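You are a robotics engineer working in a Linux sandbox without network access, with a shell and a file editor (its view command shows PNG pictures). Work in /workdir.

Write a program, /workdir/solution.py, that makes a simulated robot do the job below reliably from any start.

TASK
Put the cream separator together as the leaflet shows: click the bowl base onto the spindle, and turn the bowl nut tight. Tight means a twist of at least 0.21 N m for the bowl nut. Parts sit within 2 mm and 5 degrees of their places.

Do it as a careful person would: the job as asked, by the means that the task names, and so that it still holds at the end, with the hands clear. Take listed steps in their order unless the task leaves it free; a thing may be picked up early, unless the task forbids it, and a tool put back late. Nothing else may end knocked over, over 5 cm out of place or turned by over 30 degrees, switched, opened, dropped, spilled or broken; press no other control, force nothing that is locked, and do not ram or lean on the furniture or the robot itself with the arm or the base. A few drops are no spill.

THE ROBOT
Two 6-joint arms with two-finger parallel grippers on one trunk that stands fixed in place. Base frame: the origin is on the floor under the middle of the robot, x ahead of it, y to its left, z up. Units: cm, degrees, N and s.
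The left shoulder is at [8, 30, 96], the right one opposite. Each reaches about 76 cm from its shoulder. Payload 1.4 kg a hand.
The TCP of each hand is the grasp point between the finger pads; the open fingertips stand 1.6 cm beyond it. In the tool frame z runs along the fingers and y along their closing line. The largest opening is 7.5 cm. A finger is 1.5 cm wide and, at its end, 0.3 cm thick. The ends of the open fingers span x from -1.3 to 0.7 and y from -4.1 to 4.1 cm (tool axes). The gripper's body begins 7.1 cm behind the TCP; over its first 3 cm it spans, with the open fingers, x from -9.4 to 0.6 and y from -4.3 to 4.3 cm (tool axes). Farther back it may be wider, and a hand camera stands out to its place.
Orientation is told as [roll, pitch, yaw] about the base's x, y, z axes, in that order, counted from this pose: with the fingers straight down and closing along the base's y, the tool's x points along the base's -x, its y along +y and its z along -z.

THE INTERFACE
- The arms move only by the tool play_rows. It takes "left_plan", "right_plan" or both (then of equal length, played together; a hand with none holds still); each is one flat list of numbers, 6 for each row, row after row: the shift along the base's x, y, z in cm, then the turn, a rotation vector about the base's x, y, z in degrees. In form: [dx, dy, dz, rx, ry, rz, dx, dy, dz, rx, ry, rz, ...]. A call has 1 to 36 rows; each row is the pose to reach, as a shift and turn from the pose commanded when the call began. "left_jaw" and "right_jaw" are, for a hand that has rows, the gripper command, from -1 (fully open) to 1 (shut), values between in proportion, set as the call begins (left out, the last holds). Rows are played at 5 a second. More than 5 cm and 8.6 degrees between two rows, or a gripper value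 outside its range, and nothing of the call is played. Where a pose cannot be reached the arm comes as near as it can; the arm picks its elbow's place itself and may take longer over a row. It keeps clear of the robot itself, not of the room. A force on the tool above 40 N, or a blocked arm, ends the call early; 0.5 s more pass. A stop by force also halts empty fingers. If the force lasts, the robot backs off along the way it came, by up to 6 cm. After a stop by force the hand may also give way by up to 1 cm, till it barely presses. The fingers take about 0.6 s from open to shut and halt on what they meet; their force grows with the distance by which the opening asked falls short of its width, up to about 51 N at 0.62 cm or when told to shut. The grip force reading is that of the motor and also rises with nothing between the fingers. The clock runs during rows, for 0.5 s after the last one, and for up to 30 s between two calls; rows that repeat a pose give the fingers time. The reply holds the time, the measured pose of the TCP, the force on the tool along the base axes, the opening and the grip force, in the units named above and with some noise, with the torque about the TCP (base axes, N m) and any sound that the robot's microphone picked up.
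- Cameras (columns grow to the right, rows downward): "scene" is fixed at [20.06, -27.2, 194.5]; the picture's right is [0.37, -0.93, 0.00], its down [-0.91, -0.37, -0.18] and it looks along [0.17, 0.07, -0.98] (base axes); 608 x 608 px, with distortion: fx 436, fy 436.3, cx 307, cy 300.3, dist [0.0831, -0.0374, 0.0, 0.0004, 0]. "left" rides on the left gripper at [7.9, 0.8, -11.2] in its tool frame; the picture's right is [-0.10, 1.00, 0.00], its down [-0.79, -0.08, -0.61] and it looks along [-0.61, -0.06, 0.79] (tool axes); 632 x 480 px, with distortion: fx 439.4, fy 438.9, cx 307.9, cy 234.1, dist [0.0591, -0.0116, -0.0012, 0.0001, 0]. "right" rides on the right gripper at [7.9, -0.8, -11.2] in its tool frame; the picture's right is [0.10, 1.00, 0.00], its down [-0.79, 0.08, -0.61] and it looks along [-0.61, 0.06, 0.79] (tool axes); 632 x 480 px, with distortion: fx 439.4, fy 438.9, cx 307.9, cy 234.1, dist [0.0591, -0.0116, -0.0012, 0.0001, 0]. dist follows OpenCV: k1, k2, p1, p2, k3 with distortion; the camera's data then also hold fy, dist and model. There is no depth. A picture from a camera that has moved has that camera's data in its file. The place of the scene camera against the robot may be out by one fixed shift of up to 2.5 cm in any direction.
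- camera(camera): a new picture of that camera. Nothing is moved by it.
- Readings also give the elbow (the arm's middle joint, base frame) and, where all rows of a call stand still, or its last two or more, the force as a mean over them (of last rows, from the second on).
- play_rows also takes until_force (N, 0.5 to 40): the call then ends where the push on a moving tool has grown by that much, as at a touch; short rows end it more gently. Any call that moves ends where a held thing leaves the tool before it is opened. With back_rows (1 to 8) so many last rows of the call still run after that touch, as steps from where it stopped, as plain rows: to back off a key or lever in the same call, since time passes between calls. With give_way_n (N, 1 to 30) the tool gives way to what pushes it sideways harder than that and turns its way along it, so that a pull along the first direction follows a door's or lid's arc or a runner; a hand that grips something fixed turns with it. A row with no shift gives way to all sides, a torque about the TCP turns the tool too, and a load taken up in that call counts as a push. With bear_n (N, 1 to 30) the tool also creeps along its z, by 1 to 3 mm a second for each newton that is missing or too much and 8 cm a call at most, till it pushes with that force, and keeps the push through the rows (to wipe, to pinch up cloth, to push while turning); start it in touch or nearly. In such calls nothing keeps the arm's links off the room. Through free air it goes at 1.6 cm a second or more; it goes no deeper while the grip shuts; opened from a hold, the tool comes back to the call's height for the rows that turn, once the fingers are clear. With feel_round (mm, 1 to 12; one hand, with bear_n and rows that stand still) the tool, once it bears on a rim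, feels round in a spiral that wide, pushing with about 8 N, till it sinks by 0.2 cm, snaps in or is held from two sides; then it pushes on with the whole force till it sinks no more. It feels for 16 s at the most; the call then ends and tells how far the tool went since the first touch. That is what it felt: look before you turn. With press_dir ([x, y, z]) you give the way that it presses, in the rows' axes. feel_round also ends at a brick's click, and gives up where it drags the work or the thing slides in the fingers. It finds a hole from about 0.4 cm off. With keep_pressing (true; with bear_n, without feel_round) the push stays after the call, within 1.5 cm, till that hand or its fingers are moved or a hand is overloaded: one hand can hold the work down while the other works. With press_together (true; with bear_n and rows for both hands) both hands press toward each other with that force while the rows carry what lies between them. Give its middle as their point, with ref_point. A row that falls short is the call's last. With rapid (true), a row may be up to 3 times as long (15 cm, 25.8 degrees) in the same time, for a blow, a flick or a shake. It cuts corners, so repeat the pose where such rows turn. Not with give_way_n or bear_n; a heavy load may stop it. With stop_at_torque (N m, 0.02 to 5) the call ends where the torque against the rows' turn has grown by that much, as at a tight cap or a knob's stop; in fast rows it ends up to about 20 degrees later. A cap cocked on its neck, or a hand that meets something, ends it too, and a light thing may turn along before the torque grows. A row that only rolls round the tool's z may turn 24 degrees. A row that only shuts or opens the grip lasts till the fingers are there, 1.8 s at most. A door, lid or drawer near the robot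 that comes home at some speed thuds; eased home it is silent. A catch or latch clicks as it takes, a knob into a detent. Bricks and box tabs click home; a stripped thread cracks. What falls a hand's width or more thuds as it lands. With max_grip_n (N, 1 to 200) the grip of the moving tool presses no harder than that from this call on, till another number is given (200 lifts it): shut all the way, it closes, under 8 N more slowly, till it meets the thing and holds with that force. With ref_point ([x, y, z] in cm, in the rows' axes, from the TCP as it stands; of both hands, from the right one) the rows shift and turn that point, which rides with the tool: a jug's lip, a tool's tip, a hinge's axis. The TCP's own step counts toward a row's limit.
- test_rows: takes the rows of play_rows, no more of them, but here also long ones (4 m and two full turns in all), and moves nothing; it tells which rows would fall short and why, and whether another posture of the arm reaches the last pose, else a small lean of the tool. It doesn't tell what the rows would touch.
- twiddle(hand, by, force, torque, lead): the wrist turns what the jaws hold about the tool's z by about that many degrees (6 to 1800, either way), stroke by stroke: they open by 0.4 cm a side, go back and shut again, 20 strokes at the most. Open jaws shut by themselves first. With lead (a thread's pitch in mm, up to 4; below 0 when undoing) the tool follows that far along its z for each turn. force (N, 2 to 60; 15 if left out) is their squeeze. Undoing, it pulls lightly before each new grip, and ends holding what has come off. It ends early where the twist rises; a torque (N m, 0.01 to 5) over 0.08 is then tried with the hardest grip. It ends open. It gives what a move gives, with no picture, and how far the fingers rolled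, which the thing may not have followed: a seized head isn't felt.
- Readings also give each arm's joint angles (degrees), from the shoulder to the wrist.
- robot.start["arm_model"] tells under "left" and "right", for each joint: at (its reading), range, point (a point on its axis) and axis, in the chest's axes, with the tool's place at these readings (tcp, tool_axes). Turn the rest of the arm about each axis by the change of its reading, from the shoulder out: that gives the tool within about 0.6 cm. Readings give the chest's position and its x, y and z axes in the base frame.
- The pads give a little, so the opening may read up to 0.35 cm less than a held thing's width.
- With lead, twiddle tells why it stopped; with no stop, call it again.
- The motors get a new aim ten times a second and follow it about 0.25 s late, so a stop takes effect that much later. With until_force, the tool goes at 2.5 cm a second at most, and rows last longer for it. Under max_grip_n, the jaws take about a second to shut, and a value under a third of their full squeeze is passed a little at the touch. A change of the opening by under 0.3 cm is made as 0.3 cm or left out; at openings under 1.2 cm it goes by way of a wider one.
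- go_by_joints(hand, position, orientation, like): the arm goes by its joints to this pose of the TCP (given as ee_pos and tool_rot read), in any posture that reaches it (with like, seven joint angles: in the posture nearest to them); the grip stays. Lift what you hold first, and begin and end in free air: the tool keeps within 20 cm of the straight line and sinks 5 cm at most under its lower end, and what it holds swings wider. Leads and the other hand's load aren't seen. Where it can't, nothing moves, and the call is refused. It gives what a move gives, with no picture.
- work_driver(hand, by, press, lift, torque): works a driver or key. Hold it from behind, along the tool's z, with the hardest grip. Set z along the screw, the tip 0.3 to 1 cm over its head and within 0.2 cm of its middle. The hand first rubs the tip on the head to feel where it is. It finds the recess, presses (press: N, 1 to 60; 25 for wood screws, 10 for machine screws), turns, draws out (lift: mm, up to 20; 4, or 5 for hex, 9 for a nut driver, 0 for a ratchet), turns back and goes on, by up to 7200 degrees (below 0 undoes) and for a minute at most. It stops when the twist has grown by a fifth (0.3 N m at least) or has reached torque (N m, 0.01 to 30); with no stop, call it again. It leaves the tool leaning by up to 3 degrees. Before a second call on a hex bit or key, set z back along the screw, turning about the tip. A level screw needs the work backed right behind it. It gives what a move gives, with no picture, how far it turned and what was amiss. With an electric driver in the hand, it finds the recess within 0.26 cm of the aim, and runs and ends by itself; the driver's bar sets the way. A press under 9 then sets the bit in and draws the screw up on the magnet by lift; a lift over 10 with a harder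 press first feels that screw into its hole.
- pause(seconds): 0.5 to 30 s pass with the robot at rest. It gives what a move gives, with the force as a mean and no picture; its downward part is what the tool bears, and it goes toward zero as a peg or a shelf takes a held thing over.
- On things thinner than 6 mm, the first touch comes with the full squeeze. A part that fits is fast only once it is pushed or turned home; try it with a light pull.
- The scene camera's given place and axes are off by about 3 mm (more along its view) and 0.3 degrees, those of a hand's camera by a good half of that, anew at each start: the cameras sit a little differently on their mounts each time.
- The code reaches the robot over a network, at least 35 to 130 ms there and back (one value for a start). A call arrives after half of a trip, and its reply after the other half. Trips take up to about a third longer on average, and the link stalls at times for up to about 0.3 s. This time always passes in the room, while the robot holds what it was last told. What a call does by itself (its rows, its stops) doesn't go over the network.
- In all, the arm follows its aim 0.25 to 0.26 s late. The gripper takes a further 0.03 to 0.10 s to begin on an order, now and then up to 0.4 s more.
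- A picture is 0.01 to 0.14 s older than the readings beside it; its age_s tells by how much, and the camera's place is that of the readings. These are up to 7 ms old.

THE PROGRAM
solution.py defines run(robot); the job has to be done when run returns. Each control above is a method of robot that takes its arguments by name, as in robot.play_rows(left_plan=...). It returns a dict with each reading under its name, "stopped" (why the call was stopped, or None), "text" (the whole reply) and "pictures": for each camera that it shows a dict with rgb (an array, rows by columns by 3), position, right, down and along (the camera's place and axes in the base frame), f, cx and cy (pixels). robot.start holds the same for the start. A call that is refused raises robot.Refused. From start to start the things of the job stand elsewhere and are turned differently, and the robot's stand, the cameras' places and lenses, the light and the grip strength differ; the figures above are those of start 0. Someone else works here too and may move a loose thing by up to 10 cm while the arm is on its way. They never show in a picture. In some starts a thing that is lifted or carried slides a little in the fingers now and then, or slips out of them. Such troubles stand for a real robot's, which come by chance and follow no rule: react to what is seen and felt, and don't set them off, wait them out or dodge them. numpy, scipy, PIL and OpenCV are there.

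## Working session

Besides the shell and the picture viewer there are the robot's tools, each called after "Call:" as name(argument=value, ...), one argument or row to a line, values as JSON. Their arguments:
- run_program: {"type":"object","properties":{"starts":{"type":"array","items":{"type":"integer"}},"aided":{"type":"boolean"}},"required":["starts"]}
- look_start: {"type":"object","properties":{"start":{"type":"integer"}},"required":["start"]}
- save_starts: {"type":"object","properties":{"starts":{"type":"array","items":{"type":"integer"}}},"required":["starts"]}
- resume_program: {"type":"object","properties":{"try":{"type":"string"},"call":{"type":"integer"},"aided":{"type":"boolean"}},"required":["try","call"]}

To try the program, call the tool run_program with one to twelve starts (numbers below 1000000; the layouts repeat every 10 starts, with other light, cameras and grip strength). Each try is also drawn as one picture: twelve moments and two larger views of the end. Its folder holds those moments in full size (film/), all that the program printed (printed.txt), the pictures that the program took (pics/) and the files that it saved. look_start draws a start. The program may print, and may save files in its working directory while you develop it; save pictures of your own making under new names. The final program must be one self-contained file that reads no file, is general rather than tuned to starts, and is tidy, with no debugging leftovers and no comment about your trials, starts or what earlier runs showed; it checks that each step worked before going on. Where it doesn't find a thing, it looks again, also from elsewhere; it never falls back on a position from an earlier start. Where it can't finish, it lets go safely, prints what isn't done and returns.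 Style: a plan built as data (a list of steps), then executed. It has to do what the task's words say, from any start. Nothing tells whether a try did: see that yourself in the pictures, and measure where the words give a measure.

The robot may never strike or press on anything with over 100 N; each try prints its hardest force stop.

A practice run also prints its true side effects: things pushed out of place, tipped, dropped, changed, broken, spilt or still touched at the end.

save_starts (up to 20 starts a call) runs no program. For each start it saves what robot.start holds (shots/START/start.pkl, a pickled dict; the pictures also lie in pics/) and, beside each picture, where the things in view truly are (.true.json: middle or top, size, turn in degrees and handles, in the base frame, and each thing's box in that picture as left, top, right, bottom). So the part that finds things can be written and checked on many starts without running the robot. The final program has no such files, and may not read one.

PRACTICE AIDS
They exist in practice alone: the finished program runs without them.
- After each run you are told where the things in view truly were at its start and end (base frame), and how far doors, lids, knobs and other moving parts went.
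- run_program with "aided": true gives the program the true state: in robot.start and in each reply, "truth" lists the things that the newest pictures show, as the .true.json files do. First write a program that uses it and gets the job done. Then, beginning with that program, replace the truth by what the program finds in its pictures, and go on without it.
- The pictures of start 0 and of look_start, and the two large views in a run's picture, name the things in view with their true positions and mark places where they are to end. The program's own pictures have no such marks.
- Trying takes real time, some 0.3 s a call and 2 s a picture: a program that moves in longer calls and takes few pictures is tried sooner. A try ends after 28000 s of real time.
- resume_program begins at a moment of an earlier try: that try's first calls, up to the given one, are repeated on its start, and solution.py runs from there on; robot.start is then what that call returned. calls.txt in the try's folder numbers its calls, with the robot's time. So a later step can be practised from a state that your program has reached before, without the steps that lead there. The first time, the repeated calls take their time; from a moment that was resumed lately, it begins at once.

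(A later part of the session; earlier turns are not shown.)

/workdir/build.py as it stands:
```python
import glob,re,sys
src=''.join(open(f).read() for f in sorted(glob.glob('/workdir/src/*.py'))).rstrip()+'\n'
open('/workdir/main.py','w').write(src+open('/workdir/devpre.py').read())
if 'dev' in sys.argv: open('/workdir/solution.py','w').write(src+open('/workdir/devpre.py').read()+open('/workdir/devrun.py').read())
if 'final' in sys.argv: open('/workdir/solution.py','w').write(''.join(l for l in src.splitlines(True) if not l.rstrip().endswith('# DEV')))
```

```bash
cd /workdir && wc -l src/*.py devpre.py devrun.py mock.py build.py cfg.py && cat src/g_job.py
```

```text
    99 src/a_geometry.py
   197 src/b_shapes.py
   348 src/c_picture.py
   409 src/d_arm.py
   237 src/e_world.py
   266 src/f_plan.py
   528 src/g_job.py
    75 devpre.py
    35 devrun.py
    70 mock.py
     5 build.py
     1 cfg.py
  2270 total
# ---------------------------------------------------------------- the job

@dataclass
class Step:
    """One part of the leaflet. Heights are those of its foot above the table."""
    kind: str
    onto: str               # the part that centres it
    seat: float
    mouth: float            # where it first has to fit
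    hover: float            # where it is lined up
    within: float = 0.07    # and how closely
    yaw: float = 0          # counted from the crank
    drop: float = 0         # how far above its seat the fingers have to let it go
    held: str = None        # what is done before they do
    finish: str = None      # what brings it home after that


DISCS = 7
PLAN = [
    Step("bowl base", "drive unit", 8.24, 9.5, 10.4, held="click"),
    Step("bowl seal", "bowl base", 8.98, 10.2, 18.9, drop=1.3, finish="push_seal"),
    Step("milk distributor", "bowl base", 9.92, 17.9, 18.9),
    *[Step("cone disc", "bowl base", 10.37 + .415 * i, 14.2, 18.9, .14, drop=.8) for i in range(DISCS)],
    Step("top disc", "bowl base", 10.37 + .415 * DISCS, 14.2, 18.9, .1),
    Step("bowl hood", "bowl base", 9.5, 11.2, 18.9),
    Step("bowl nut", "bowl base", 16.72, 17.95, 19.4, drop=1.1, held="start_thread", finish="tighten"),
    Step("bowl guard", "drive unit", 7.83, 8.45, 18.8),
    Step("skim spout", "bowl guard", 12.83, 13.3, 18.8, yaw=120),
    Step("cream spout", "skim spout", 14.83, 16.15, 18.8, yaw=-120),
    Step("float chamber", "cream spout", 16.75, 17.25, 18.8),
    Step("milk float", "float chamber", 18.73, 21.25, 22.1),
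    Step("milk tank", "float chamber", 20.68, 21.25, 22.4),
    Step("tank stopper", "milk tank", 21.62, 23.2, 24.2, drop=.9, held="press_in", finish="push_stopper"),
]
WORK_AREA = ((20, -85), (86, 47))
PARKED = np.array([-70, 0, 90, 80, 90, 0.])
TRIES = 6
SEATED = np.array([.2, .2, 3, 3])   # how far aside, high, leaning and turned a part may be seen on its seat
TIGHT = 0.25                        # N m
THREAD = 0.15                       # the nut's way in one turn


class Job:
    """Carries out the steps of the plan."""

    def __init__(self, robot):
        self.world = World(robot)
        self.way_back = None

    # Getting about

    def travel(self, arm, goal):
        for other in self.world.arms:
            if other is not arm and goal is not PARKED:
                self.park(other)
        stations = route(self.world, arm, goal)
        legs = [arm.ramp(pair) for pair in zip(stations, stations[1:])]
        arm.play(np.vstack([np.vstack([rows, rows[-1]]) for rows in legs] + [goal]))

    def park(self, *arms):
        for arm in arms:
            if np.abs(arm.wish - PARKED).max() > 1:
                self.travel(arm, PARKED)

    def open_hand(self, arm, opening):
        """Sets the empty fingers to an opening; higher up if they would meet something here."""
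        for _ in range(3):
            swept = np.vstack([arm.finger_spheres(arm.joints, width) for width in np.linspace(arm.opening, opening, 8)])
            if clearance(swept, self.world.bodies()) < 0.4:
                arm.slide(raised(arm.pose(), 3))
        arm.jaws(opening)

    def aim(self, arm, target, below, within_cm, thing=None):
        """Brings the tool to the pose that target() gives, looking again till the pictures agree."""
        for attempt in range(5):
            if arm.solve(target())[1] > 0.05:
                raise Trouble("the place is out of reach")
            if not attempt or length(arm.offset(target())) > 2:
                self.travel(arm, arm.run_up(target()))
            arm.settle(target(), below, within_cm if attempt else 0.3)
            self.look(arm, thing)
            miss = arm.miss(arm.station(target(), below))
            log("  aim", attempt, miss)  # DEV
            if miss < within_cm * (1.3 + 0.3 * attempt):
                return
        raise Trouble("the hand does not come to rest over its place")

    # Seeing

    def survey(self):
        """Finds the parts in the scene picture, then looks them over with each hand."""
        world = self.world
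        self.park(*world.arms)
        picture = world.scene.snap()
        wanted = ["drive unit"] + [step.kind for step in PLAN]
        hits = {kind: search(picture, kind, levels_of(kind)[0], *WORK_AREA) for kind in set(wanted)}
        for kind, place in share_out(wanted, hits):
            world.enter(picture, world.add(kind), place, 3.0)
            wanted.remove(kind)
        world.study(picture, world.scene, 0.1, rough=False)
        dev_picture(world, picture)  # DEV
        world.front = min((thing.place[0] for thing in world.standing()), default=35)
        for arm in world.arms[::-1]:
            azimuths = [arm.azimuth(thing.place) for thing in world.standing() if arm.distance(thing.place) < 66] or [0]
            for i, azimuth in enumerate(np.linspace(min(azimuths) + 8, max(azimuths) - 8, 5)[::-1]):
                reach, height, pitch = ((36, 97, 0), (46, 95, 22))[i % 2]
                place = arm.chain.pivots[0] * [1, 1, 0] + turned((reach, height), math.radians(azimuth))
                self.travel(arm, arm.solve(pitched(place, azimuth, pitch))[0])
                world.look(arm)
        for thing in world.things: log(thing.kind, thing.place, thing.yaw, thing.seen)  # DEV
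        for part in [world.add(kind) for kind in wanted] + world.standing():
            if part.kind in PARTS and not part.seen:
                with suppress(Trouble):
                    self.find(part)
        if not world.drive.standing:
            raise Trouble("the drive unit is not to be seen")

    def find(self, part):
        """Looks for a part where it was last, then where the scene picture suggests, then all over the table."""
        world = self.world

        def places():
            if part.place.any():
                yield part.place
            self.park(*world.arms)
            picture = world.scene.snap()
            hits = [hit for level in levels_of(part.kind) for hit in search(picture, part.kind, level, *WORK_AREA)]
            for _, place in open_hits(part.kind, sorted(hits, key=lambda hit: -hit[0]), world.taken(part, {}))[:4]:
                yield place
            for y, x in itertools.product(range(-75, 40, 22), (6, 26)):
                yield np.array([world.front + x, y, TABLE])

        for place in places():
            for _ in range(3):
                view = viewpoint(world, part, np.append(place[:2], TABLE))
                log("FIND", part.kind, place, bool(view))  # DEV
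                if not view:
                    break
                self.travel(*view)
                part.standing = False
                picture, shares = world.look(view[0])
                world.spot(picture, part, place, shares)
                if not part.standing:
                    break
                world.look(view[0])
                if length((part.place - place)[:2]) < 3:
                    return
                place = part.place
        raise Trouble(f"the {part.kind} is not to be seen standing on the table")

    def look(self, arm, thing=None):
        """Takes a picture, and makes sure of the part in the hand and of the thing that the hand is going for."""
        expected = thing and thing.pose
        picture, shares = self.world.look(arm)
        if arm.load:
            self.see_load(arm, picture)
        if thing:
            moved = length(step_between(expected, thing.pose) / [2, 2, .7, 1, 1, 15]) > 1
            thing.seen = shares.get(thing, 0) > 0.38 and not moved
            if not thing.seen:
                raise Trouble(f"the {thing.kind} is not where it was")
        return picture

    def see_load(self, arm, picture):
        """Measures how the part lies in the hand, where it may have slid."""
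        part, tool = arm.load, arm.pose()
        turn = np.kron(np.eye(2), tool[:3, :3])
        spread = turn @ np.diag(np.square([.25, .06, .25, 1.5, 5, 1.5])) @ turn.T
        pads = frame(np.eye(3), carry(tool, np.array([0.1, 0, GRIPS[part.kind].depth])))
        slides = [[0, 0, -down, *tool[:3, 1] * tilt] for down in (0, 0.8) for tilt in (0, -12, 12, -26, 26)]
        guesses = nudged(pads, np.array(slides)) @ np.linalg.inv(pads) @ tool @ arm.hold
        pose, share = picture.best_fit(part.shape, guesses, 0.55, self.world.bodies(part), pads[:3, 3], spread)
        log("  load", share, "moved", step_between(arm.hold, np.linalg.inv(tool) @ pose), "tilt", tilt_of(pose), "opening", arm.opening)  # DEV
        if share < 0.36:
            raise Trouble(f"the {part.kind} is not to be seen in the hand")
        arm.hold = np.linalg.inv(tool) @ pose

    def inspect(self, arm, part, seat):
        """Measures how a part sits on its seat: its shift and turn from there. Returns whether it was seen.

        Without an arm, or if that one does not see the part, it is looked at from a step back.
        """
        world, spouted = self.world, bool(part.shape.blocks)
        for attempt in range(3):
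            if arm is None or spouted or attempt:
                view = viewpoint(world, part, carry(part.pose, np.array([6 * spouted, 0, 1 + 2 * attempt])))
                if not view:
                    continue
                self.travel(*view)
                arm = view[0]
            picture = self.look(arm)
            yaw = facing(picture, part.shape, part.place, part.yaw, 30) if spouted else part.yaw
            guesses = [upright(part.place, yaw)] + [
                nudged(upright(seat.place, yaw), np.array([0, 0, height, *lean, 0]))
                for height in (0, .5, 1, seat.mouth) for lean in ((0, 0), (8, 0), (-8, 0), (0, 8), (0, -8))]
            pose, share = picture.best_fit(part.shape, guesses, 0.55, world.bodies(part), part.place, SITTING,
                                           seat.place[2] - 0.3)
            part.miss = step_between(upright(seat.place, seat.yaw if spouted else yaw), pose)
            log("  left", part.place - seat.place, share, part.miss); dev_truth(world, part, pose)  # DEV
            if share > 0.5 - 0.05 * attempt:
                return True
        return False

    # Handling

    def take(self, part, leg):
        """Grips a part and lifts it clear."""
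        world, arm, grip = self.world, leg.arm, leg.grip
        rise = grip.headroom(part)

        def grasp():
            return grip.tool(part.place, part.yaw + leg.heading, leg.pitch, leg.side)

        self.open_hand(arm, grip.opening(grip.gap))
        world.belief.blur(part.cells[:2], 0.15)
        self.aim(arm, lambda: raised(grasp(), rise), rise, 0.11, part)
        arm.slide(grasp())
        if arm.offset(grasp())[2] > 0.7:
            raise Trouble("the fingers are held up")
        arm.trim(grasp(), 0.25, 0.2)
        arm.jaws(0, 6, 9)
        arm.jaws(0, grip.force, 4)
        log("  shut", arm.offset(grasp()), arm.opening, arm.reading[arm.side + "_gripper_force"])  # DEV
        if abs(arm.opening - grip.width) > 0.5:
            arm.jaws(grip.opening(grip.gap))
            raise Trouble(f"the fingers did not close on the {part.kind}")
        stand, lifted = part.stand, raised(grasp(), max(rise, world.lift_for(part, part.place)))
        origin = stand_site(stand, part.kind) if stand else table_site(world.drive, part.place)
        self.way_back = replace(leg, site=origin, yaw=part.yaw) if stand or part.place[2] < TABLE + 1 else leg
        arm.load, arm.hold, part.standing, part.stand = part, np.linalg.inv(arm.pose()) @ part.pose, False, None
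        arm.hold[1, 3] = -leg.side * grip.aside
        arm.slide(lifted)
        if stand:
            world.jog(stand)
        self.look(arm)

    def lower(self, leg):
        """Lines the part in the hand up over its site and lowers it there."""
        arm, site = leg.arm, leg.site
        brink = site.drop if site.drop > site.mouth else site.mouth + 0.7

        def lined_up(slack):
            if site.within >= 0.1 or site.hover - brink < 1:
                return True
            arm.slide(leg.tool(brink))
            self.look(arm)
            log("  brink", arm.offset(leg.tool(brink))); dev_truth(self.world, arm.load, arm.pose() @ arm.hold)  # DEV
            if abs(arm.offset(leg.tool(brink))[1]) > slack:
                return False
            arm.trim(leg.tool(brink), 0.07, 0.25)
            return True

        def landed():
            arm.slide(leg.tool(site.drop or -0.1))
            self.look(arm)
            log("  lowered", arm.offset(leg.tool(0)), tilt_of(arm.pose() @ arm.hold), arm.reading[arm.side + "_ft_force"]); dev_truth(self.world, arm.load, arm.pose() @ arm.hold)  # DEV
            return arm.offset(leg.tool(site.drop))[2] < 0.3 + site.drop / 8

        for attempt in range(5):
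            self.aim(arm, lambda: leg.tool(site.hover), site.hover - site.mouth, site.within, site.stand)
            dev_truth(self.world, arm.load, arm.pose() @ arm.hold)  # DEV
            if lined_up(0.08 + 0.03 * attempt):
                if landed():
                    return
                self.circle(leg)
                if landed():
                    return
            arm.slide(leg.tool(site.hover))
        raise Trouble(f"the {arm.load.kind} does not go down to its place")

    def circle(self, leg):
        """Moves a part that has caught on a rim round in a spiral, under a light push, for it to drop in."""
        height, turns = leg.arm.offset(leg.tool(0))[2] - 0.1, np.linspace(0, 3, 28)
        spiral = turned([1, 0], math.pi * (1 + 2 * turns))[:, :2] * (0.15 + 0.08 * turns)[:, None]
        leg.arm.sweep(np.array([leg.tool(height, *shift) for shift in [*spiral, (0, 0)]]), 4)
        log("  circled", leg.arm.offset(leg.tool(0)))  # DEV

    def let_go(self, leg):
        """Opens the fingers and rises clear of the part."""
        arm, site, part = leg.arm, leg.site, leg.arm.load
        pose = arm.pose() @ arm.hold
        arm.load, part.stand = None, site.stand
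        part.put(site.place, bearing(pose[:, 0]), [.1, .1, .06, 2], site.anchor)
        arm.jaws(leg.grip.opening(leg.grip.slack))
        arm.slide(raised(arm.pose(), leg.grip.headroom(part)))

    def draw_near(self, part):
        """Hooks the fingertips into a spout that lies too far off for a grip, and draws it nearer."""
        if not part.shape.blocks:
            raise Trouble(f"no grip takes the {part.kind} to its place")
        arm, yaw, pitch = best_hold(self.world, part, SPOUT_HOOK, part.pose)
        ways = [np.linspace(0, turned((far, 0), math.radians(yaw + 180 + aside)), 2 * far)
                for far in (8, 6, 4, 2) for aside in (0, -20, 20)]
        ways = [way for way in ways if has_room(self.world, part, upright(part.place + way, part.yaw))]
        if not ways:
            raise Trouble(f"there is no room to draw the {part.kind} nearer")
        log("DRAW", part.place, ways[0][-1], arm.side, pitch)  # DEV
        self.open_hand(arm, SPOUT_HOOK.width)
        self.aim(arm, lambda: raised(SPOUT_HOOK.tool(part.place, yaw, pitch), 2.5), 2.5, 0.15, part)
        hook = SPOUT_HOOK.tool(part.place, yaw, pitch)
        arm.slide(hook)
        arm.trim(hook, 0.3, 0.2)
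        part.seen = False
        arm.sweep(frame(hook[:3, :3], hook[:3, 3] + np.vstack([ways[0], ways[0][-2]])), 1.5)
        part.put(part.place + ways[0][-1], part.yaw, [.5, .5, .03, 10])
        arm.slide(raised(arm.pose(), 3))

    # Bringing parts home

    def click(self, leg):
        """Presses the bowl base down till its catch is heard."""
        for force in (20, 28, 33):
            leg.arm.press(force)
            log("  press", force, step_between(upright(leg.site.place, leg.yaw), leg.arm.pose() @ leg.arm.hold), leg.arm.reading[leg.arm.side + "_ft_force"])  # DEV
            if "heard" in leg.arm.reading["text"]:
                return
        raise Trouble("the bowl base does not click onto the spindle")

    def reach_for(self, part, seat, grip, height):
        """Brings the fingers down to a part that is on its way home. Returns the arm and the tool's pose."""
        arm, yaw, pitch = best_hold(self.world, part, grip, upright(seat.place + height * UP))

        def tool():
            return grip.tool(seat.place + height * UP, yaw, pitch)

        self.open_hand(arm, grip.opening(grip.gap))
        self.aim(arm, lambda: raised(tool(), 2.2), 1.8, 0.08)
        arm.slide(tool())
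        return arm, tool()

    def push(self, part, seat, grip, height, force):
        """Pushes a part down with the fingertips. Returns whether it is then seen on its seat."""
        arm, tool = self.reach_for(part, seat, grip, height)
        arm.press(force)
        arm.slide(raised(tool, 2))
        part.put(seat.place, part.yaw, [.1, .1, .3, 2], seat.anchor)
        return self.inspect(arm, part, seat) and part.miss[2] < 0.16 and length(part.miss[3:5]) < 3

    def push_seal(self, seal, seat):
        """Pushes the seal down over the hub; one that lies askew is centred first."""
        for force in (22, 29, 33):
            for swing in (-45, 45) if length(seal.miss[3:5]) > 5 or force > 22 else ():
                arm, tool = self.reach_for(seal, seat, replace(SEAL_SQUEEZE, swing=swing), 0)
                arm.jaws(0, 6, 9)
                log("  squeezed", arm.opening)  # DEV
                arm.jaws(FULL_OPENING)
                arm.slide(raised(tool, 3))
            if self.push(seal, seat, SEAL_PUSH, 0.2, force):
                return
        raise Trouble("the bowl seal does not go home")

    def press_in(self, leg):
        """Presses the stopper into its socket."""
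        arm = leg.arm
        arm.slide(leg.tool(0))
        for force in (15, 23, 30):
            arm.press(force)
            self.look(arm)
            log("  press", force, arm.offset(leg.tool(0)), tilt_of(arm.pose() @ arm.hold), arm.reading[arm.side + "_ft_force"]); dev_truth(self.world, arm.load, arm.pose() @ arm.hold)  # DEV

    def push_stopper(self, stopper, seat):
        """Pushes the stopper down by its knob if it still stands high."""
        if stopper.miss[2] > -0.16 and not any(
                self.push(stopper, seat, STOPPER_PUSH, stopper.miss[2] - 0.4, force) for force in (28, 33)):
            raise Trouble("the tank stopper does not go home")

    def start_thread(self, leg):
        """Gives the nut a first turn under a push, and makes sure that it is on its thread."""
        arm = leg.arm
        for _ in range(3):
            poses = np.array([replace(leg, yaw=leg.yaw - turn).tool(0.85) for turn in range(0, 51, 5)])
            with suppress(Stopped):
                arm.sweep(poses[np.cumprod(arm.reaches(poses)[1]) > 0], 6, stop_at_torque=TIGHT)
            self.look(arm)
            log("  started", arm.offset(leg.tool(0)), tilt_of(arm.pose() @ arm.hold)); dev_truth(self.world, arm.load, arm.pose() @ arm.hold)  # DEV
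            if arm.offset(leg.tool(0))[2] < leg.site.mouth - 0.12:
                return
            arm.slide(raised(arm.pose(), 2))
            self.lower(leg)
        raise Trouble("the bowl nut does not go onto its thread")

    def tighten(self, nut, seat):
        """Turns the nut down stroke by stroke, then on with a hard grip till its twist has been felt twice."""
        world, grip, height = self.world, GRIPS[nut.kind], nut.miss[2]
        arm, tool = self.reach_for(nut, seat, grip, height)
        azimuth, pitch = arm.azimuth(seat.place), 180 - tilt_of(tool)

        def stroke(swings):
            return np.array([grip.tool(seat.place + height * UP, azimuth + swing, pitch) for swing in swings])

        swings = np.linspace(-56, 56, 17)
        joints, reached = arm.reaches(stroke(swings))
        swings = swings[reached & (clearance(arm.body_spheres(joints), world.bodies()) > 1)]
        sink, felt = THREAD * np.ptp(swings) / 360, 0
        for count in range(int(height / sink) + 12):
            dev_state(self)  # DEV
            arm.jaws(grip.opening(grip.slack), rows=1)
            arm.sweep(stroke(swings[swings > wrap(bearing(arm.pose()[:, 2]) - azimuth) - 5]))
            arm.jaws(0, 38 if height < 0.12 else 12, 1)
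            try:
                arm.sweep(stroke(swings[::-1]), 4 if height > 0.75 else 2, stop_at_torque=TIGHT)
                twisted = arm.twist(seat.place) > TIGHT + 0.08
            except Stopped as stop:
                twisted = "torque" in str(stop)
            log("  stroke", count, height, "swing", wrap(bearing(arm.pose()[:, 2]) - azimuth), "twist", twisted, arm.twist(seat.place), arm.opening, arm.reading[arm.side + "_gripper_force"], "up", arm.offset(stroke([0])[0])[2])  # DEV
            height = max(height - sink, 0)
            if count % 4 == 3 or twisted:
                nut.put(seat.place + height * UP, nut.yaw, [.03, .03, .12, 2], seat.anchor)
                self.look(arm)
                height = nut.place[2] - seat.place[2]
                log("  nut", height); dev_truth(world, nut, nut.pose)  # DEV
                felt += twisted and height < 0.12
                if felt == 2:
                    break
        arm.jaws(grip.opening(grip.slack))
        arm.slide(raised(arm.pose(), grip.headroom(nut)))
        nut.miss[2] = height
        if felt < 2:
            raise Trouble("the bowl nut does not come tight")

    # The steps

    def move_on(self, part, step, patience):
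        """Takes a part one leg further on its way to its seat."""
        world, seat = self.world, self.seat_of(step)
        if not (part.standing and part.seen):
            if length((part.place - seat.place)[:2]) < 3 and self.check(None, part, step, patience):
                return
            self.find(part)
        leg = plan_leg(world, part, seat, 15) or plan_leg(world, part, seat, 50)
        if leg is None:
            self.draw_near(part)
            return
        log("LEG", part.kind, leg.arm.side, leg.pitch, leg.side, "swing", wrap(part.yaw + leg.heading - leg.arm.azimuth(part.place)), wrap(leg.yaw + leg.heading - leg.arm.azimuth(leg.site.place)), "to", leg.site.place)  # DEV
        self.take(part, leg)
        self.lower(leg)
        if leg.site is seat and step.held:
            getattr(self, step.held)(leg)
        self.let_go(leg)
        if leg.site is seat and not self.check(leg.arm, part, step, patience):
            raise Trouble(f"the {part.kind} is not to be seen where it was put")

    def check(self, arm, part, step, patience):
        """Looks whether a part is on its seat, or on its way there for the step's finish. Returns whether it was seen."""
        seat = self.seat_of(step)
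        rest = 0.6 * step.drop * bool(step.finish)
        part.put(seat.place + rest * UP, part.yaw, [.1, .1, .06 + rest / 2, 2], seat.anchor)
        part.fitted = True
        part.fitted = part.seen = part.standing = self.inspect(arm, part, seat)
        faults = np.array([length(part.miss[:2]), part.miss[2], length(part.miss[3:5]), abs(part.miss[5])])
        if part.seen and (faults > ([.7, 1.6, 20, 20] if step.finish else SEATED * patience)).any():
            part.fitted = False
            part.put(seat.place + part.miss[:3], seat.yaw + part.miss[5], [.1, .1, .1, 2], seat.anchor)
            raise Trouble(f"the {part.kind} does not sit in its place")
        return part.seen

    def seat_of(self, step):
        """A part's seat: between the middle of the part below it and the spindle's axis."""
        drive, below = self.world.drive, self.world.standing(step.onto)[0]
        return Site(below, step.seat, step.hover - step.seat, step.mouth - step.seat, step.drop, step.within,
                    (drive.place - below.place)[:2] / 2, drive.yaw + step.yaw)

    def fit(self, step):
        """Does one step of the plan. After a trouble it frees the hands and tries again."""
        world = self.world
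        loose = [thing for thing in world.things if thing.kind == step.kind and not thing.fitted]
        part = min(loose, key=lambda thing: (not thing.standing, world.arms[0].distance(thing.place)))
        for attempt in range(TRIES):
            try:
                for _ in range(5):
                    if not part.fitted:
                        self.move_on(part, step, 1 + 0.2 * attempt)
                if not part.fitted:
                    raise Trouble(f"the {part.kind} does not get to its place")
                if step.finish:
                    getattr(self, step.finish)(part, self.seat_of(step))
                return
            except (Trouble, ValueError) as trouble:
                log("TROUBLE", trouble, "" if isinstance(trouble, Trouble) else traceback.format_exc())  # DEV
                for arm in world.arms:
                    self.free(arm)
                if attempt == TRIES - 1:
                    raise Trouble(trouble) from trouble
                print(f"Trying again, as {trouble}.")

    def put_back(self, arm):
        """Sets the part in the hand down where it came from, or else on another free site."""
        world, part, back = self.world, arm.load, self.way_back
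        others = [replace(back, site=site, yaw=arm.azimuth(site.place) - back.heading)
                  for site in empty_stands(world, part) or empty_spots(world, part)]
        for leg in [back] + [leg for leg in others if leg.site.stand or has_room(world, part, upright(leg.site.place, leg.yaw))]:
            if arm.opening < back.grip.width / 2 - 0.1:
                return
            with suppress(Trouble):
                arm.slide(raised(arm.pose(), world.lift_for(part, (arm.pose() @ arm.hold)[:3, 3])))
                self.lower(leg)
                self.let_go(leg)
                return
        with suppress(Trouble):
            self.travel(arm, arm.run_up(back.tool(back.site.hover)))
            arm.slide(back.tool(back.site.drop))
            self.let_go(back)

    def free(self, arm):
        """Empties a hand and lifts it clear."""
        if arm.load:
            self.put_back(arm)
        if arm.load:
            arm.load.put((arm.pose() @ arm.hold)[:3, 3], arm.load.yaw, [3, 3, 3, 10])
            arm.load.standing, arm.load = False, None
        with suppress(Trouble):
            if clearance(arm.spheres(arm.joints[None]), self.world.bodies())[0] < 1.5:
                arm.jaws(arm.opening + 1)
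                arm.slide(raised(arm.pose(), 5))


def run(robot):
    job = Job(robot)
    undone = list(PLAN)
    try:
        job.survey()
        while undone:
            job.fit(undone[0])
            del undone[0]
    except Trouble as trouble:
        print(f"Stopped, as {trouble}. Not done: {', '.join(step.kind for step in undone)}.")
    with suppress(Trouble):
        job.park(*job.world.arms)
```

```bash
cd /workdir && cat src/f_plan.py devpre.py devrun.py build.py cfg.py
```

```text
# ---------------------------------------------------------------- grips, sites and routes

@dataclass
class Grip:
    """How a part is held."""
    width: float            # of what lies between the pads
    low: float              # the fingers' lowest corner above the part's foot
    depth: float            # where along the fingers the part touches them
    aside: float = 0        # from the part's axis to the wall that is pinched
    gap: float = 0.9        # beside each finger on the way in
    slack: float = 0.45     # beside each finger when it lets go
    force: float = 200
    pitch: float = 40       # the tool's lean that suits best
    swing: float = 0        # and its yaw, from the line out of the shoulder

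    def opening(self, room):
        return min(self.width + 2 * room, FULL_OPENING)

    def headroom(self, part):
        """How far the tool rises from the part to be clear of it."""
        return max(part.shape.height - self.low + 1.5, 3.0)

    def tool(self, place, yaw, pitch, side=0):
        """The tool's pose on a part whose foot is at the place."""
        axes = pitched(place, yaw, pitch)[:3, :3]
        shift = axes @ [-0.1, side * self.aside, -self.depth]
        shift[2] = self.low - axes[2] @ [FINGER_BACK, 0, 1.6]
        return frame(axes, place + shift)


GRIPS = {
    "bowl base": Grip(1.6, 4.5, 0, pitch=30),
    "bowl seal": Grip(.39, -.15, 1.2, aside=2.945, gap=.65, slack=.3, force=15, pitch=55),
    "milk distributor": Grip(2.36, 2.6, .3),
    "cone disc": Grip(4.96, -.75, .6, force=15),
    "top disc": Grip(3.08, 1.45, .8),
    "bowl hood": Grip(6.26, 2.2, .3),
    "bowl nut": Grip(3.18, .32, 1, slack=.7),
    "bowl guard": Grip(.36, 3.9, .7, aside=4.86, gap=.7, slack=.55),
    "skim spout": Grip(.28, 1.05, .9, aside=5.33, gap=.6, slack=.55),
    "cream spout": Grip(.28, 1.05, .9, aside=5.33, gap=.6, slack=.55),
    "float chamber": Grip(6.3, 2.3, .5),
    "milk float": Grip(1.4, 1.1, 1, gap=.7, slack=.3, force=25, pitch=35),
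    "milk tank": Grip(.42, 4.0, .2, aside=6.69, gap=.8, slack=.6),
    "tank stopper": Grip(2.22, 6.0, .7, pitch=50),
}
SEAL_PUSH = Grip(5.6, .5, .9, gap=0)                # a fingertip on either side of the seal
SEAL_SQUEEZE = Grip(6.36, -.2, .7, gap=.6)          # round the seal and the flange under it
STOPPER_PUSH = Grip(.6, 8.1, 1.1, gap=0, pitch=50)  # both fingertips on its knob
SPOUT_HOOK = Grip(1.5, 1.35, 5.4, gap=0, pitch=55)  # both fingertips behind a spout's near wall


@dataclass
class Site:
    """A place for a part, counted from another thing."""
    anchor: Thing
    height: float               # of the part's foot above the table
    hover: float                # the height above that from which it is lowered
    mouth: float = 0            # the height above it at which it first has to fit
    drop: float = 0             # the height above it at which the fingers have to let go
    within: float = 0.25        # how closely it has to be lined up
    offset: tuple = (0, 0)
    yaw: float = 0

    @property
    def stand(self):
        return None if self.anchor.kind in PARTS else self.anchor

    @property
    def place(self):
        return np.append(self.anchor.place[:2] + self.offset, TABLE + self.height)


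@dataclass
class Leg:
    """One arm's move of a part to a site."""
    grip: Grip
    arm: Arm
    pitch: float
    side: int
    heading: float              # the tool's yaw less the part's
    site: Site
    yaw: float                  # the part's at the site
    cost: float

    def tool(self, height, out=0, left=0):
        """The tool's pose that has the part at a height above the site, and so far outward and to the left of it."""
        shift = spin(UP * self.arm.azimuth(self.site.place)) @ [out, left, height]
        return upright(self.site.place + shift, self.yaw) @ np.linalg.inv(self.arm.hold)


def stand_site(stand, kind):
    height = STANDS[kind][1]
    top = stand.shape.height - height
    return Site(stand, height, top + 0.9, top, within=0.07 if kind == "tank stopper" else 0.14)


def table_site(anchor, place):
    return Site(anchor, 0, 2.5, offset=(place - anchor.place)[:2])


def clearance(spheres, bodies):
    """How far each set of spheres keeps from the table and the bodies."""
    points, radii = spheres[..., :3], spheres[..., 3]
    gaps = points[..., 2] - TABLE
    for shape, pose in bodies:
        near = points[..., 2] - radii < pose[2, 3] + shape.height + 3
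        near &= np.hypot(points[..., 0] - pose[0, 3], points[..., 1] - pose[1, 3]) - radii < shape.span + 3
        if near.any():
            gaps[near] = np.minimum(gaps[near], shape.clearance(within(pose, points[near])))
    return (gaps - radii).min(-1)


def has_room(world, part, poses):
    """Whether the part keeps clear of the others at all these poses on the table."""
    tips = spheres_at(carry(raised(poses, 0.6), part.shape.hull()), 0.0)
    return clearance(tips, world.bodies(part)).min() > 0.55


def holds(world, part, grip, pose, rise, room, leeway=15):
    """The ways to hold a part at a pose, with a rise above it free: {way: (cost, heading)}.

    A way is an arm, a pitch within the leeway, a side and, for a part that is not round, the heading.
    """
    place, yaw = pose[:3, 3], bearing(pose[:, 0])
    bodies = [(other.shape, other.pose) for other in world.standing() if other is not part] + [(part.shape, pose)]
    pitches, found = [pitch for pitch in range(20, 75, 5) if abs(pitch - grip.pitch) <= leeway], {}
    for arm in [arm for arm in world.arms if arm.distance(place) < 80]:
        swing = 65 if part.shape.blocks else 45
        headings = [h for h in range(-180, 180, 10) if abs(wrap(yaw + h - arm.azimuth(place) - grip.swing)) < swing]
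        ways = np.array(list(itertools.product(pitches, (1, -1) if grip.aside else (0,), headings)))
        tools = np.array([grip.tool(place, yaw + heading, pitch, side) for pitch, side, heading in ways])
        joints, reached = arm.reaches(np.stack([raised(tools, h) for h in (0, rise / 2, rise + 2.5)], 1))
        ways, tools, joints = (values[reached.all(1)] for values in (ways, tools, joints))
        if not len(ways):
            continue
        fingers = clearance(arm.finger_spheres(joints[:, 0], grip.opening(room)), bodies)
        body = clearance(arm.body_spheres(joints), bodies).min(1)
        for (pitch, side, heading), tool, angles, finger_gap, body_gap in zip(ways, tools, joints, fingers, body):
            swung = wrap(yaw + heading - arm.azimuth(tool[:3, 3]) - grip.swing)
            cost = (((pitch - grip.pitch) / 15) ** 2 + (swung / 30) ** 2 + 4 * max(0, 0.5 - finger_gap)
                    + max(0, 2.5 - body_gap) + (max(0, angles[:, 2].max() - 135) / 12) ** 2)
            way = (arm, pitch, side, heading if part.shape.blocks else None)
            if finger_gap > 0.03 and body_gap > 0.4 and cost < found.get(way, (math.inf,))[0]:
                found[way] = (cost, heading)
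    return found


def best_hold(world, part, grip, pose):
    """The arm, the tool's yaw and the pitch that suit best to work on a part where it is."""
    ways = holds(world, part, grip, pose, 2.5, grip.gap)
    if not ways:
        raise Trouble(f"no hand gets at the {part.kind}")
    (arm, pitch, _, _), (_, heading) = min(ways.items(), key=lambda way: way[1][0])
    return arm, bearing(pose[:, 0]) + heading, pitch


def best_leg(grip, starts, ends, site, yaw):
    """The cheapest leg between the holds at two places, or None."""
    legs = [Leg(grip, *way[:3], starts[way][1], site, yaw + ends[way][1] - starts[way][1], starts[way][0] + ends[way][0])
            for way in starts if way in ends]
    return min(legs, key=lambda leg: leg.cost, default=None)


def empty_stands(world, part):
    """The sites on empty stands of a part's kind that both arms reach best."""
    taken = [other.stand for other in world.standing()]
    stands = world.standing(STANDS[part.kind][0]) if part.kind in STANDS else []
    empty = [stand for stand in stands if stand.seen and stand not in taken]
    empty.sort(key=lambda stand: max(arm.distance(stand.place) for arm in world.arms))
    return [stand_site(stand, part.kind) for stand in empty[:3]]


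def empty_spots(world, part):
    """The roomiest sites on the table that both arms reach."""
    others = [(other.shape, other.pose) for other in world.standing() if other is not part]
    spots = np.array([(world.front + x, y, TABLE + 30) for x in range(2, 25, 2) for y in range(-50, 20, 2)])
    angles = np.linspace(0, 2 * math.pi, 16, False)
    disc = np.vstack([turned((part.shape.radius * share, -29.4), angles) for share in (0.5, 1)])
    gaps = np.min([shape.clearance(within(pose, spots[:, None] + disc)).min(1) for shape, pose in others], 0)
    far = np.max([arm.distance(spots) for arm in world.arms], 0)
    merit = np.where(gaps > 1.2, np.minimum(gaps, 5) - 0.5 * np.maximum(far - 56, 0), -math.inf)
    sites = []
    while len(sites) < 3 and merit.max() > -math.inf:
        spot = spots[merit.argmax()]
        sites.append(table_site(world.drive, spot))
        merit[length(spots - spot) < 7] = -math.inf
    return sites


def plan_leg(world, part, seat, leeway):
    """The next leg of a part's way to its seat: straight there, or to a resting site for another grip."""
    grip = GRIPS[part.kind]
    if grip.low < 0 and part.place[2] < TABLE + 1:
        grip = replace(grip, low=.06, depth=.9)
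    rise = grip.headroom(part)
    starts = holds(world, part, grip, part.pose, max(rise, world.lift_for(part, part.place)), grip.gap, leeway)
    ends = holds(world, part, grip, upright(seat.place + seat.drop * UP, seat.yaw), max(seat.hover - seat.drop, rise),
                 grip.slack, leeway)
    direct = best_leg(grip, starts, ends, seat, seat.yaw)
    choices = [(direct.cost, direct)] if direct else []
    for site in (empty_stands(world, part) or empty_spots(world, part)) if starts else ():
        if choices and min(cost for cost, _ in choices) < 8:
            break
        for yaw in range(-180, 180, 30) if part.shape.blocks else (0,):
            pose = upright(site.place, yaw)
            if site.height or has_room(world, part, pose):
                middles = holds(world, part, grip, pose, max(site.hover, rise), grip.gap, leeway)
                first, second = best_leg(grip, starts, middles, site, yaw), best_leg(grip, middles, ends, seat, 0)
                if first and second:
                    choices.append((first.cost + second.cost + 3, first))
    log("  plan", part.kind, part.place, len(starts), len(ends), "direct", direct and round(direct.cost, 1), [round(c, 1) for c, _ in choices])  # DEV
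    return min(choices, key=lambda choice: choice[0])[1] if choices else None


def viewpoint(world, part, place):
    """The arm and the joints for the best view of a place where a part may be, or None."""
    ways = np.array(list(itertools.product((0, -30, 30), (0, 15, 30), (20, 25, 30, 36))))
    bodies, views = world.bodies(), []
    for arm in world.arms:
        axes = np.array([pitched(place, arm.azimuth(place) + swing, pitch)[:3, :3] for swing, pitch, _ in ways])
        ahead = arm.mount[:3, 3] + np.outer(ways[:, 2], [-0.37, 0, 0.93])
        tools = frame(axes, place - (axes @ ahead[..., None])[..., 0])
        joints, reached = arm.reaches(tools)
        free = reached & (clearance(arm.spheres(joints), bodies) > 3)
        for way, tool, angles in zip(ways[free], tools[free], joints[free]):
            hidden = not in_sight(place[None] + UP, (tool @ arm.mount)[:3, 3], world.bodies(part))[0]
            views.append((np.abs(way) @ [0.1, 0.3, 1] + 30 * hidden, arm, angles))
    return min(views, key=lambda view: view[0])[1:] if views else None


def route(world, arm, goal):
    """Joint stations from where the arm is to a goal that keep the arm and its load clear of everything."""
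    def via(joints, height, reach=math.inf):
        pose = arm.pose(joints)
        pose[2, 3] = max(pose[2, 3], height)
        out = (pose[:3, 3] - arm.chain.pivots[0]) * [1, 1, 0]
        pose[:3, 3] -= out * max(0, 1 - reach / length(out))
        return arm.chain.solve(pose @ np.linalg.inv(arm.fingers), joints, arm.flaws)[0]

    def candidates():
        yield [start, goal]
        for height in range(84, 117, 4):
            up, over = via(start, height), via(goal, height)
            yield [start, up, over, goal]
            for reach in (44, 35):
                yield [start, up, via(start, height, reach), via(goal, height, reach), over, goal]

    def shortfall(stations):
        path = np.vstack([start, arm.ramp(stations, 2.0)])
        gaps = clearance(arm.spheres(path), bodies)
        gone = np.append(0, np.cumsum(length(np.diff(arm.pose(path)[:, :3, 3], axis=0))))
        return (np.minimum(np.minimum(gaps[0] + 0.2 * gone, gaps[-1] + 0.2 * (gone[-1] - gone)), 2.5) - gaps).max()

    start, bodies, tried = arm.wish, world.bodies(arm.load) + [(TRUNK, upright(UP * TABLE))], []
    for stations in candidates():
        tried.append((shortfall(stations), stations))
        if tried[-1][0] < 0.15:
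            break
    lack, stations = min(tried, key=lambda attempt: attempt[0])
    log("  route", len(tried), lack)  # DEV
    if lack > 1.5:
        raise Trouble("there is no free way for the arm")
    return stations



# ---------------------------------------------------------------- DEV
import pickle, time, os, traceback
np.set_printoptions(precision=2, suppress=True, linewidth=220)
DEV = {"n": 0, "file": None, "pics": True, "t": 0, "calls": 0, "dir": "."}
def log(*a):
    if DEV["file"] is None:
        DEV["file"] = open(DEV["dir"] + "/log.txt", "w")
    print("%d|p%d" % (DEV["calls"], DEV["n"]), *[round(float(x), 2) if isinstance(x, (float, np.floating)) else x for x in a], file=DEV["file"], flush=True)
def dev_shares(shares):
    return " ".join("%s%d" % (t.kind.split()[0 if "spout" in t.kind or "top" == t.kind[:3] else -1][:4], s * 100) for t, s in shares.items())
def dev_picture(world, picture, extra=()):
    DEV["n"] += 1
    with open(DEV["dir"] + "/poses.pkl", "ab") as f:
        pickle.dump((DEV["calls"], DEV["n"], picture.pose, picture.free[::2, ::2].tobytes() if 0 else None, [(t.kind, t.pose, t.fitted) for t in world.standing()],
                     [(a.side, a.pose(), a.opening, a.load and a.load.kind, a.hold) for a in world.arms]), f)
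    if not DEV["pics"]:
        return
    im = cv2.resize(np.ascontiguousarray(picture.rgb[..., ::-1]), None, fx=2, fy=2, interpolation=cv2.INTER_CUBIC)
    def dots(points, colour):
        for x, y in picture.project(points) * 2 + .5:
            cv2.circle(im, (int(x * 8), int(y * 8)), 6, colour, -1, cv2.LINE_AA, 3)
    for thing, outline in world.outlines(picture, world.standing()).items():
        dots(placed(outline, thing.pose)[:, 0], (0, 255, 0))
    held = [(a.load.shape, a.pose() @ a.hold) for a in world.arms if a.load]
    for shape, pose in held + list(extra):
        dots(placed(picture.outline(shape, pose, []), pose)[:, 0], (255, 0, 255))
    os.makedirs(DEV["dir"] + "/dev", exist_ok=True)
    cv2.imwrite(DEV["dir"] + "/dev/%03d.jpg" % DEV["n"], im, [cv2.IMWRITE_JPEG_QUALITY, 80])
class DevPickler(pickle.Pickler):
    def persistent_id(self, o):
        if o is DEV.get("robot"): return "robot"
        if isinstance(o, type) and globals().get(o.__name__) is o: return "class:" + o.__name__
        if isinstance(o, Shape): return "shape:" + [k for k, v in SHAPES.items() if v is o][0]
class DevUnpickler(pickle.Unpickler):
    def persistent_load(self, p):
        return DEV.get("robot") if p == "robot" else globals()[p[6:]] if p[:6] == "class:" else SHAPES[p[6:]]
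def dev_state(job, **more):
    os.makedirs(DEV["dir"] + "/state", exist_ok=True)
    with open(DEV["dir"] + "/state/%04d.pkl" % DEV["calls"], "wb") as f:
        DevPickler(f, 2).dump(dict(job=job, n=DEV["n"], step=DEV.get("step"), **more))
    log("   state", DEV["calls"])
def dev_load(run, call):
    import glob
    s = DevUnpickler(open(glob.glob("/workdir/runs/%s*/state/%04d.pkl" % (run, call))[0], "rb")).load()
    DEV["calls"], DEV["n"], DEV["step"] = call, s["n"], s["step"]
    for a in s["job"].world.arms: a.__dict__.pop("strain", None)
    return s
class DevRobot:
    def __init__(self, robot):
        self.r, self.start, self.Refused = robot, robot.start, robot.Refused
        self.tape = open("tape.pkl", "wb")
    def __getattr__(self, name):
        def call(**kw):
            DEV["calls"] += 1
            r = getattr(self.r, name)(**kw)
            DEV["t"] = r.get("time_s", DEV["t"])
            if r.get("stopped"): log("   STOPPED", r["stopped"])
            heard = [l for l in r["text"].splitlines() if any(w in l.lower() for w in ("sound", "heard", "click", "thud", "crack"))]
            if heard: log("   HEARD", heard)
            pickle.dump((DEV["calls"], name, kw, r), self.tape); self.tape.flush()
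            return r
        return call
def dev_truth(world, part, pose):
    T = DEV.get("truth") or {}
    if "drive unit" not in T: return
    axis = DEV["axis"]
    out = []
    for kind, p in [(part.kind, pose)] + [(t.kind, t.pose) for t in world.standing() if t.fitted and t is not part and t.kind in ("bowl guard", "skim spout", "cream spout", "float chamber", "milk float", "milk tank")][-6:]:
        if kind in DEV["fresh"]:
            t = T[kind]; c = np.array(t["centre"], float); yaw = float(np.ravel(t.get("turn", t.get("yaw", 0)))[-1])
            c[:2] -= {"skim spout": 2.715, "cream spout": 2.065}.get(kind, 0) * np.array([math.cos(math.radians(yaw)), math.sin(math.radians(yaw))])
            e = carry(p, UP * SHAPES[kind].height / 2) - np.append(world.drive.place[:2], 0)
            out.append("%s est %s true %s%s" % (kind.split()[0 if "spout" in kind else -1], np.round(e, 2), np.round(c - axis, 2), " yaw %.1f/%.1f" % (bearing(p[:, 0]), yaw) if "spout" in kind else ""))
    if out: log("   TRUTH", " | ".join(out))
class DevRobot:
    def __init__(self, robot):
        self.r, self.start, self.Refused = robot, robot.start, robot.Refused
        self.tape = open("tape.pkl", "wb")
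    def __getattr__(self, name):
        def call(**kw):
            DEV["calls"] += 1
            r = getattr(self.r, name)(**kw)
            DEV["t"] = r.get("time_s", DEV["t"])
            if r.get("stopped"): log("   STOPPED", r["stopped"])
            heard = [l for l in r["text"].splitlines() if any(w in l.lower() for w in ("sound", "heard", "click", "thud", "crack"))]
            if heard: log("   HEARD", heard)
            pickle.dump((DEV["calls"], name, kw, r), self.tape); self.tape.flush()
            return r
        return call
def run(robot):
    resumed = robot.start.get("time_s", 0) > 1
    robot = DEV["robot"] = DevRobot(robot); t = time.time()
    cfg = {}; exec(open("/workdir/cfg.py").read(), globals(), cfg)
    globals().update(cfg.get("SET", {}))
    try:
        first = 0
        if resumed:
            s = dev_load(*cfg["RESUME"]); job, first = s["job"], s["step"]
            if "resume" in cfg:
                first = cfg["resume"](robot, job, s)
        else:
            job = Job(robot); job.survey()
        for i, step in list(enumerate(PLAN))[first:cfg.get("LAST", 99)]:
            DEV["step"] = i; dev_state(job); job.fit(step)
        if cfg.get("LAST", 99) > 20:
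            job.park(*job.world.arms); dev_state(job); print("all done")
    except Exception:
        log(traceback.format_exc()); print(traceback.format_exc()[-200:])
    print("real", round(time.time() - t), "cpu", round(time.process_time()), "calls", DEV["calls"], "pics", DEV["n"])
import glob,re,sys
src=''.join(open(f).read() for f in sorted(glob.glob('/workdir/src/*.py'))).rstrip()+'\n'
open('/workdir/main.py','w').write(src+open('/workdir/devpre.py').read())
if 'dev' in sys.argv: open('/workdir/solution.py','w').write(src+open('/workdir/devpre.py').read()+open('/workdir/devrun.py').read())
if 'final' in sys.argv: open('/workdir/solution.py','w').write(''.join(l for l in src.splitlines(True) if not l.rstrip().endswith('# DEV')))
SET=dict(SEATED=0.6, TRIES=3)
```

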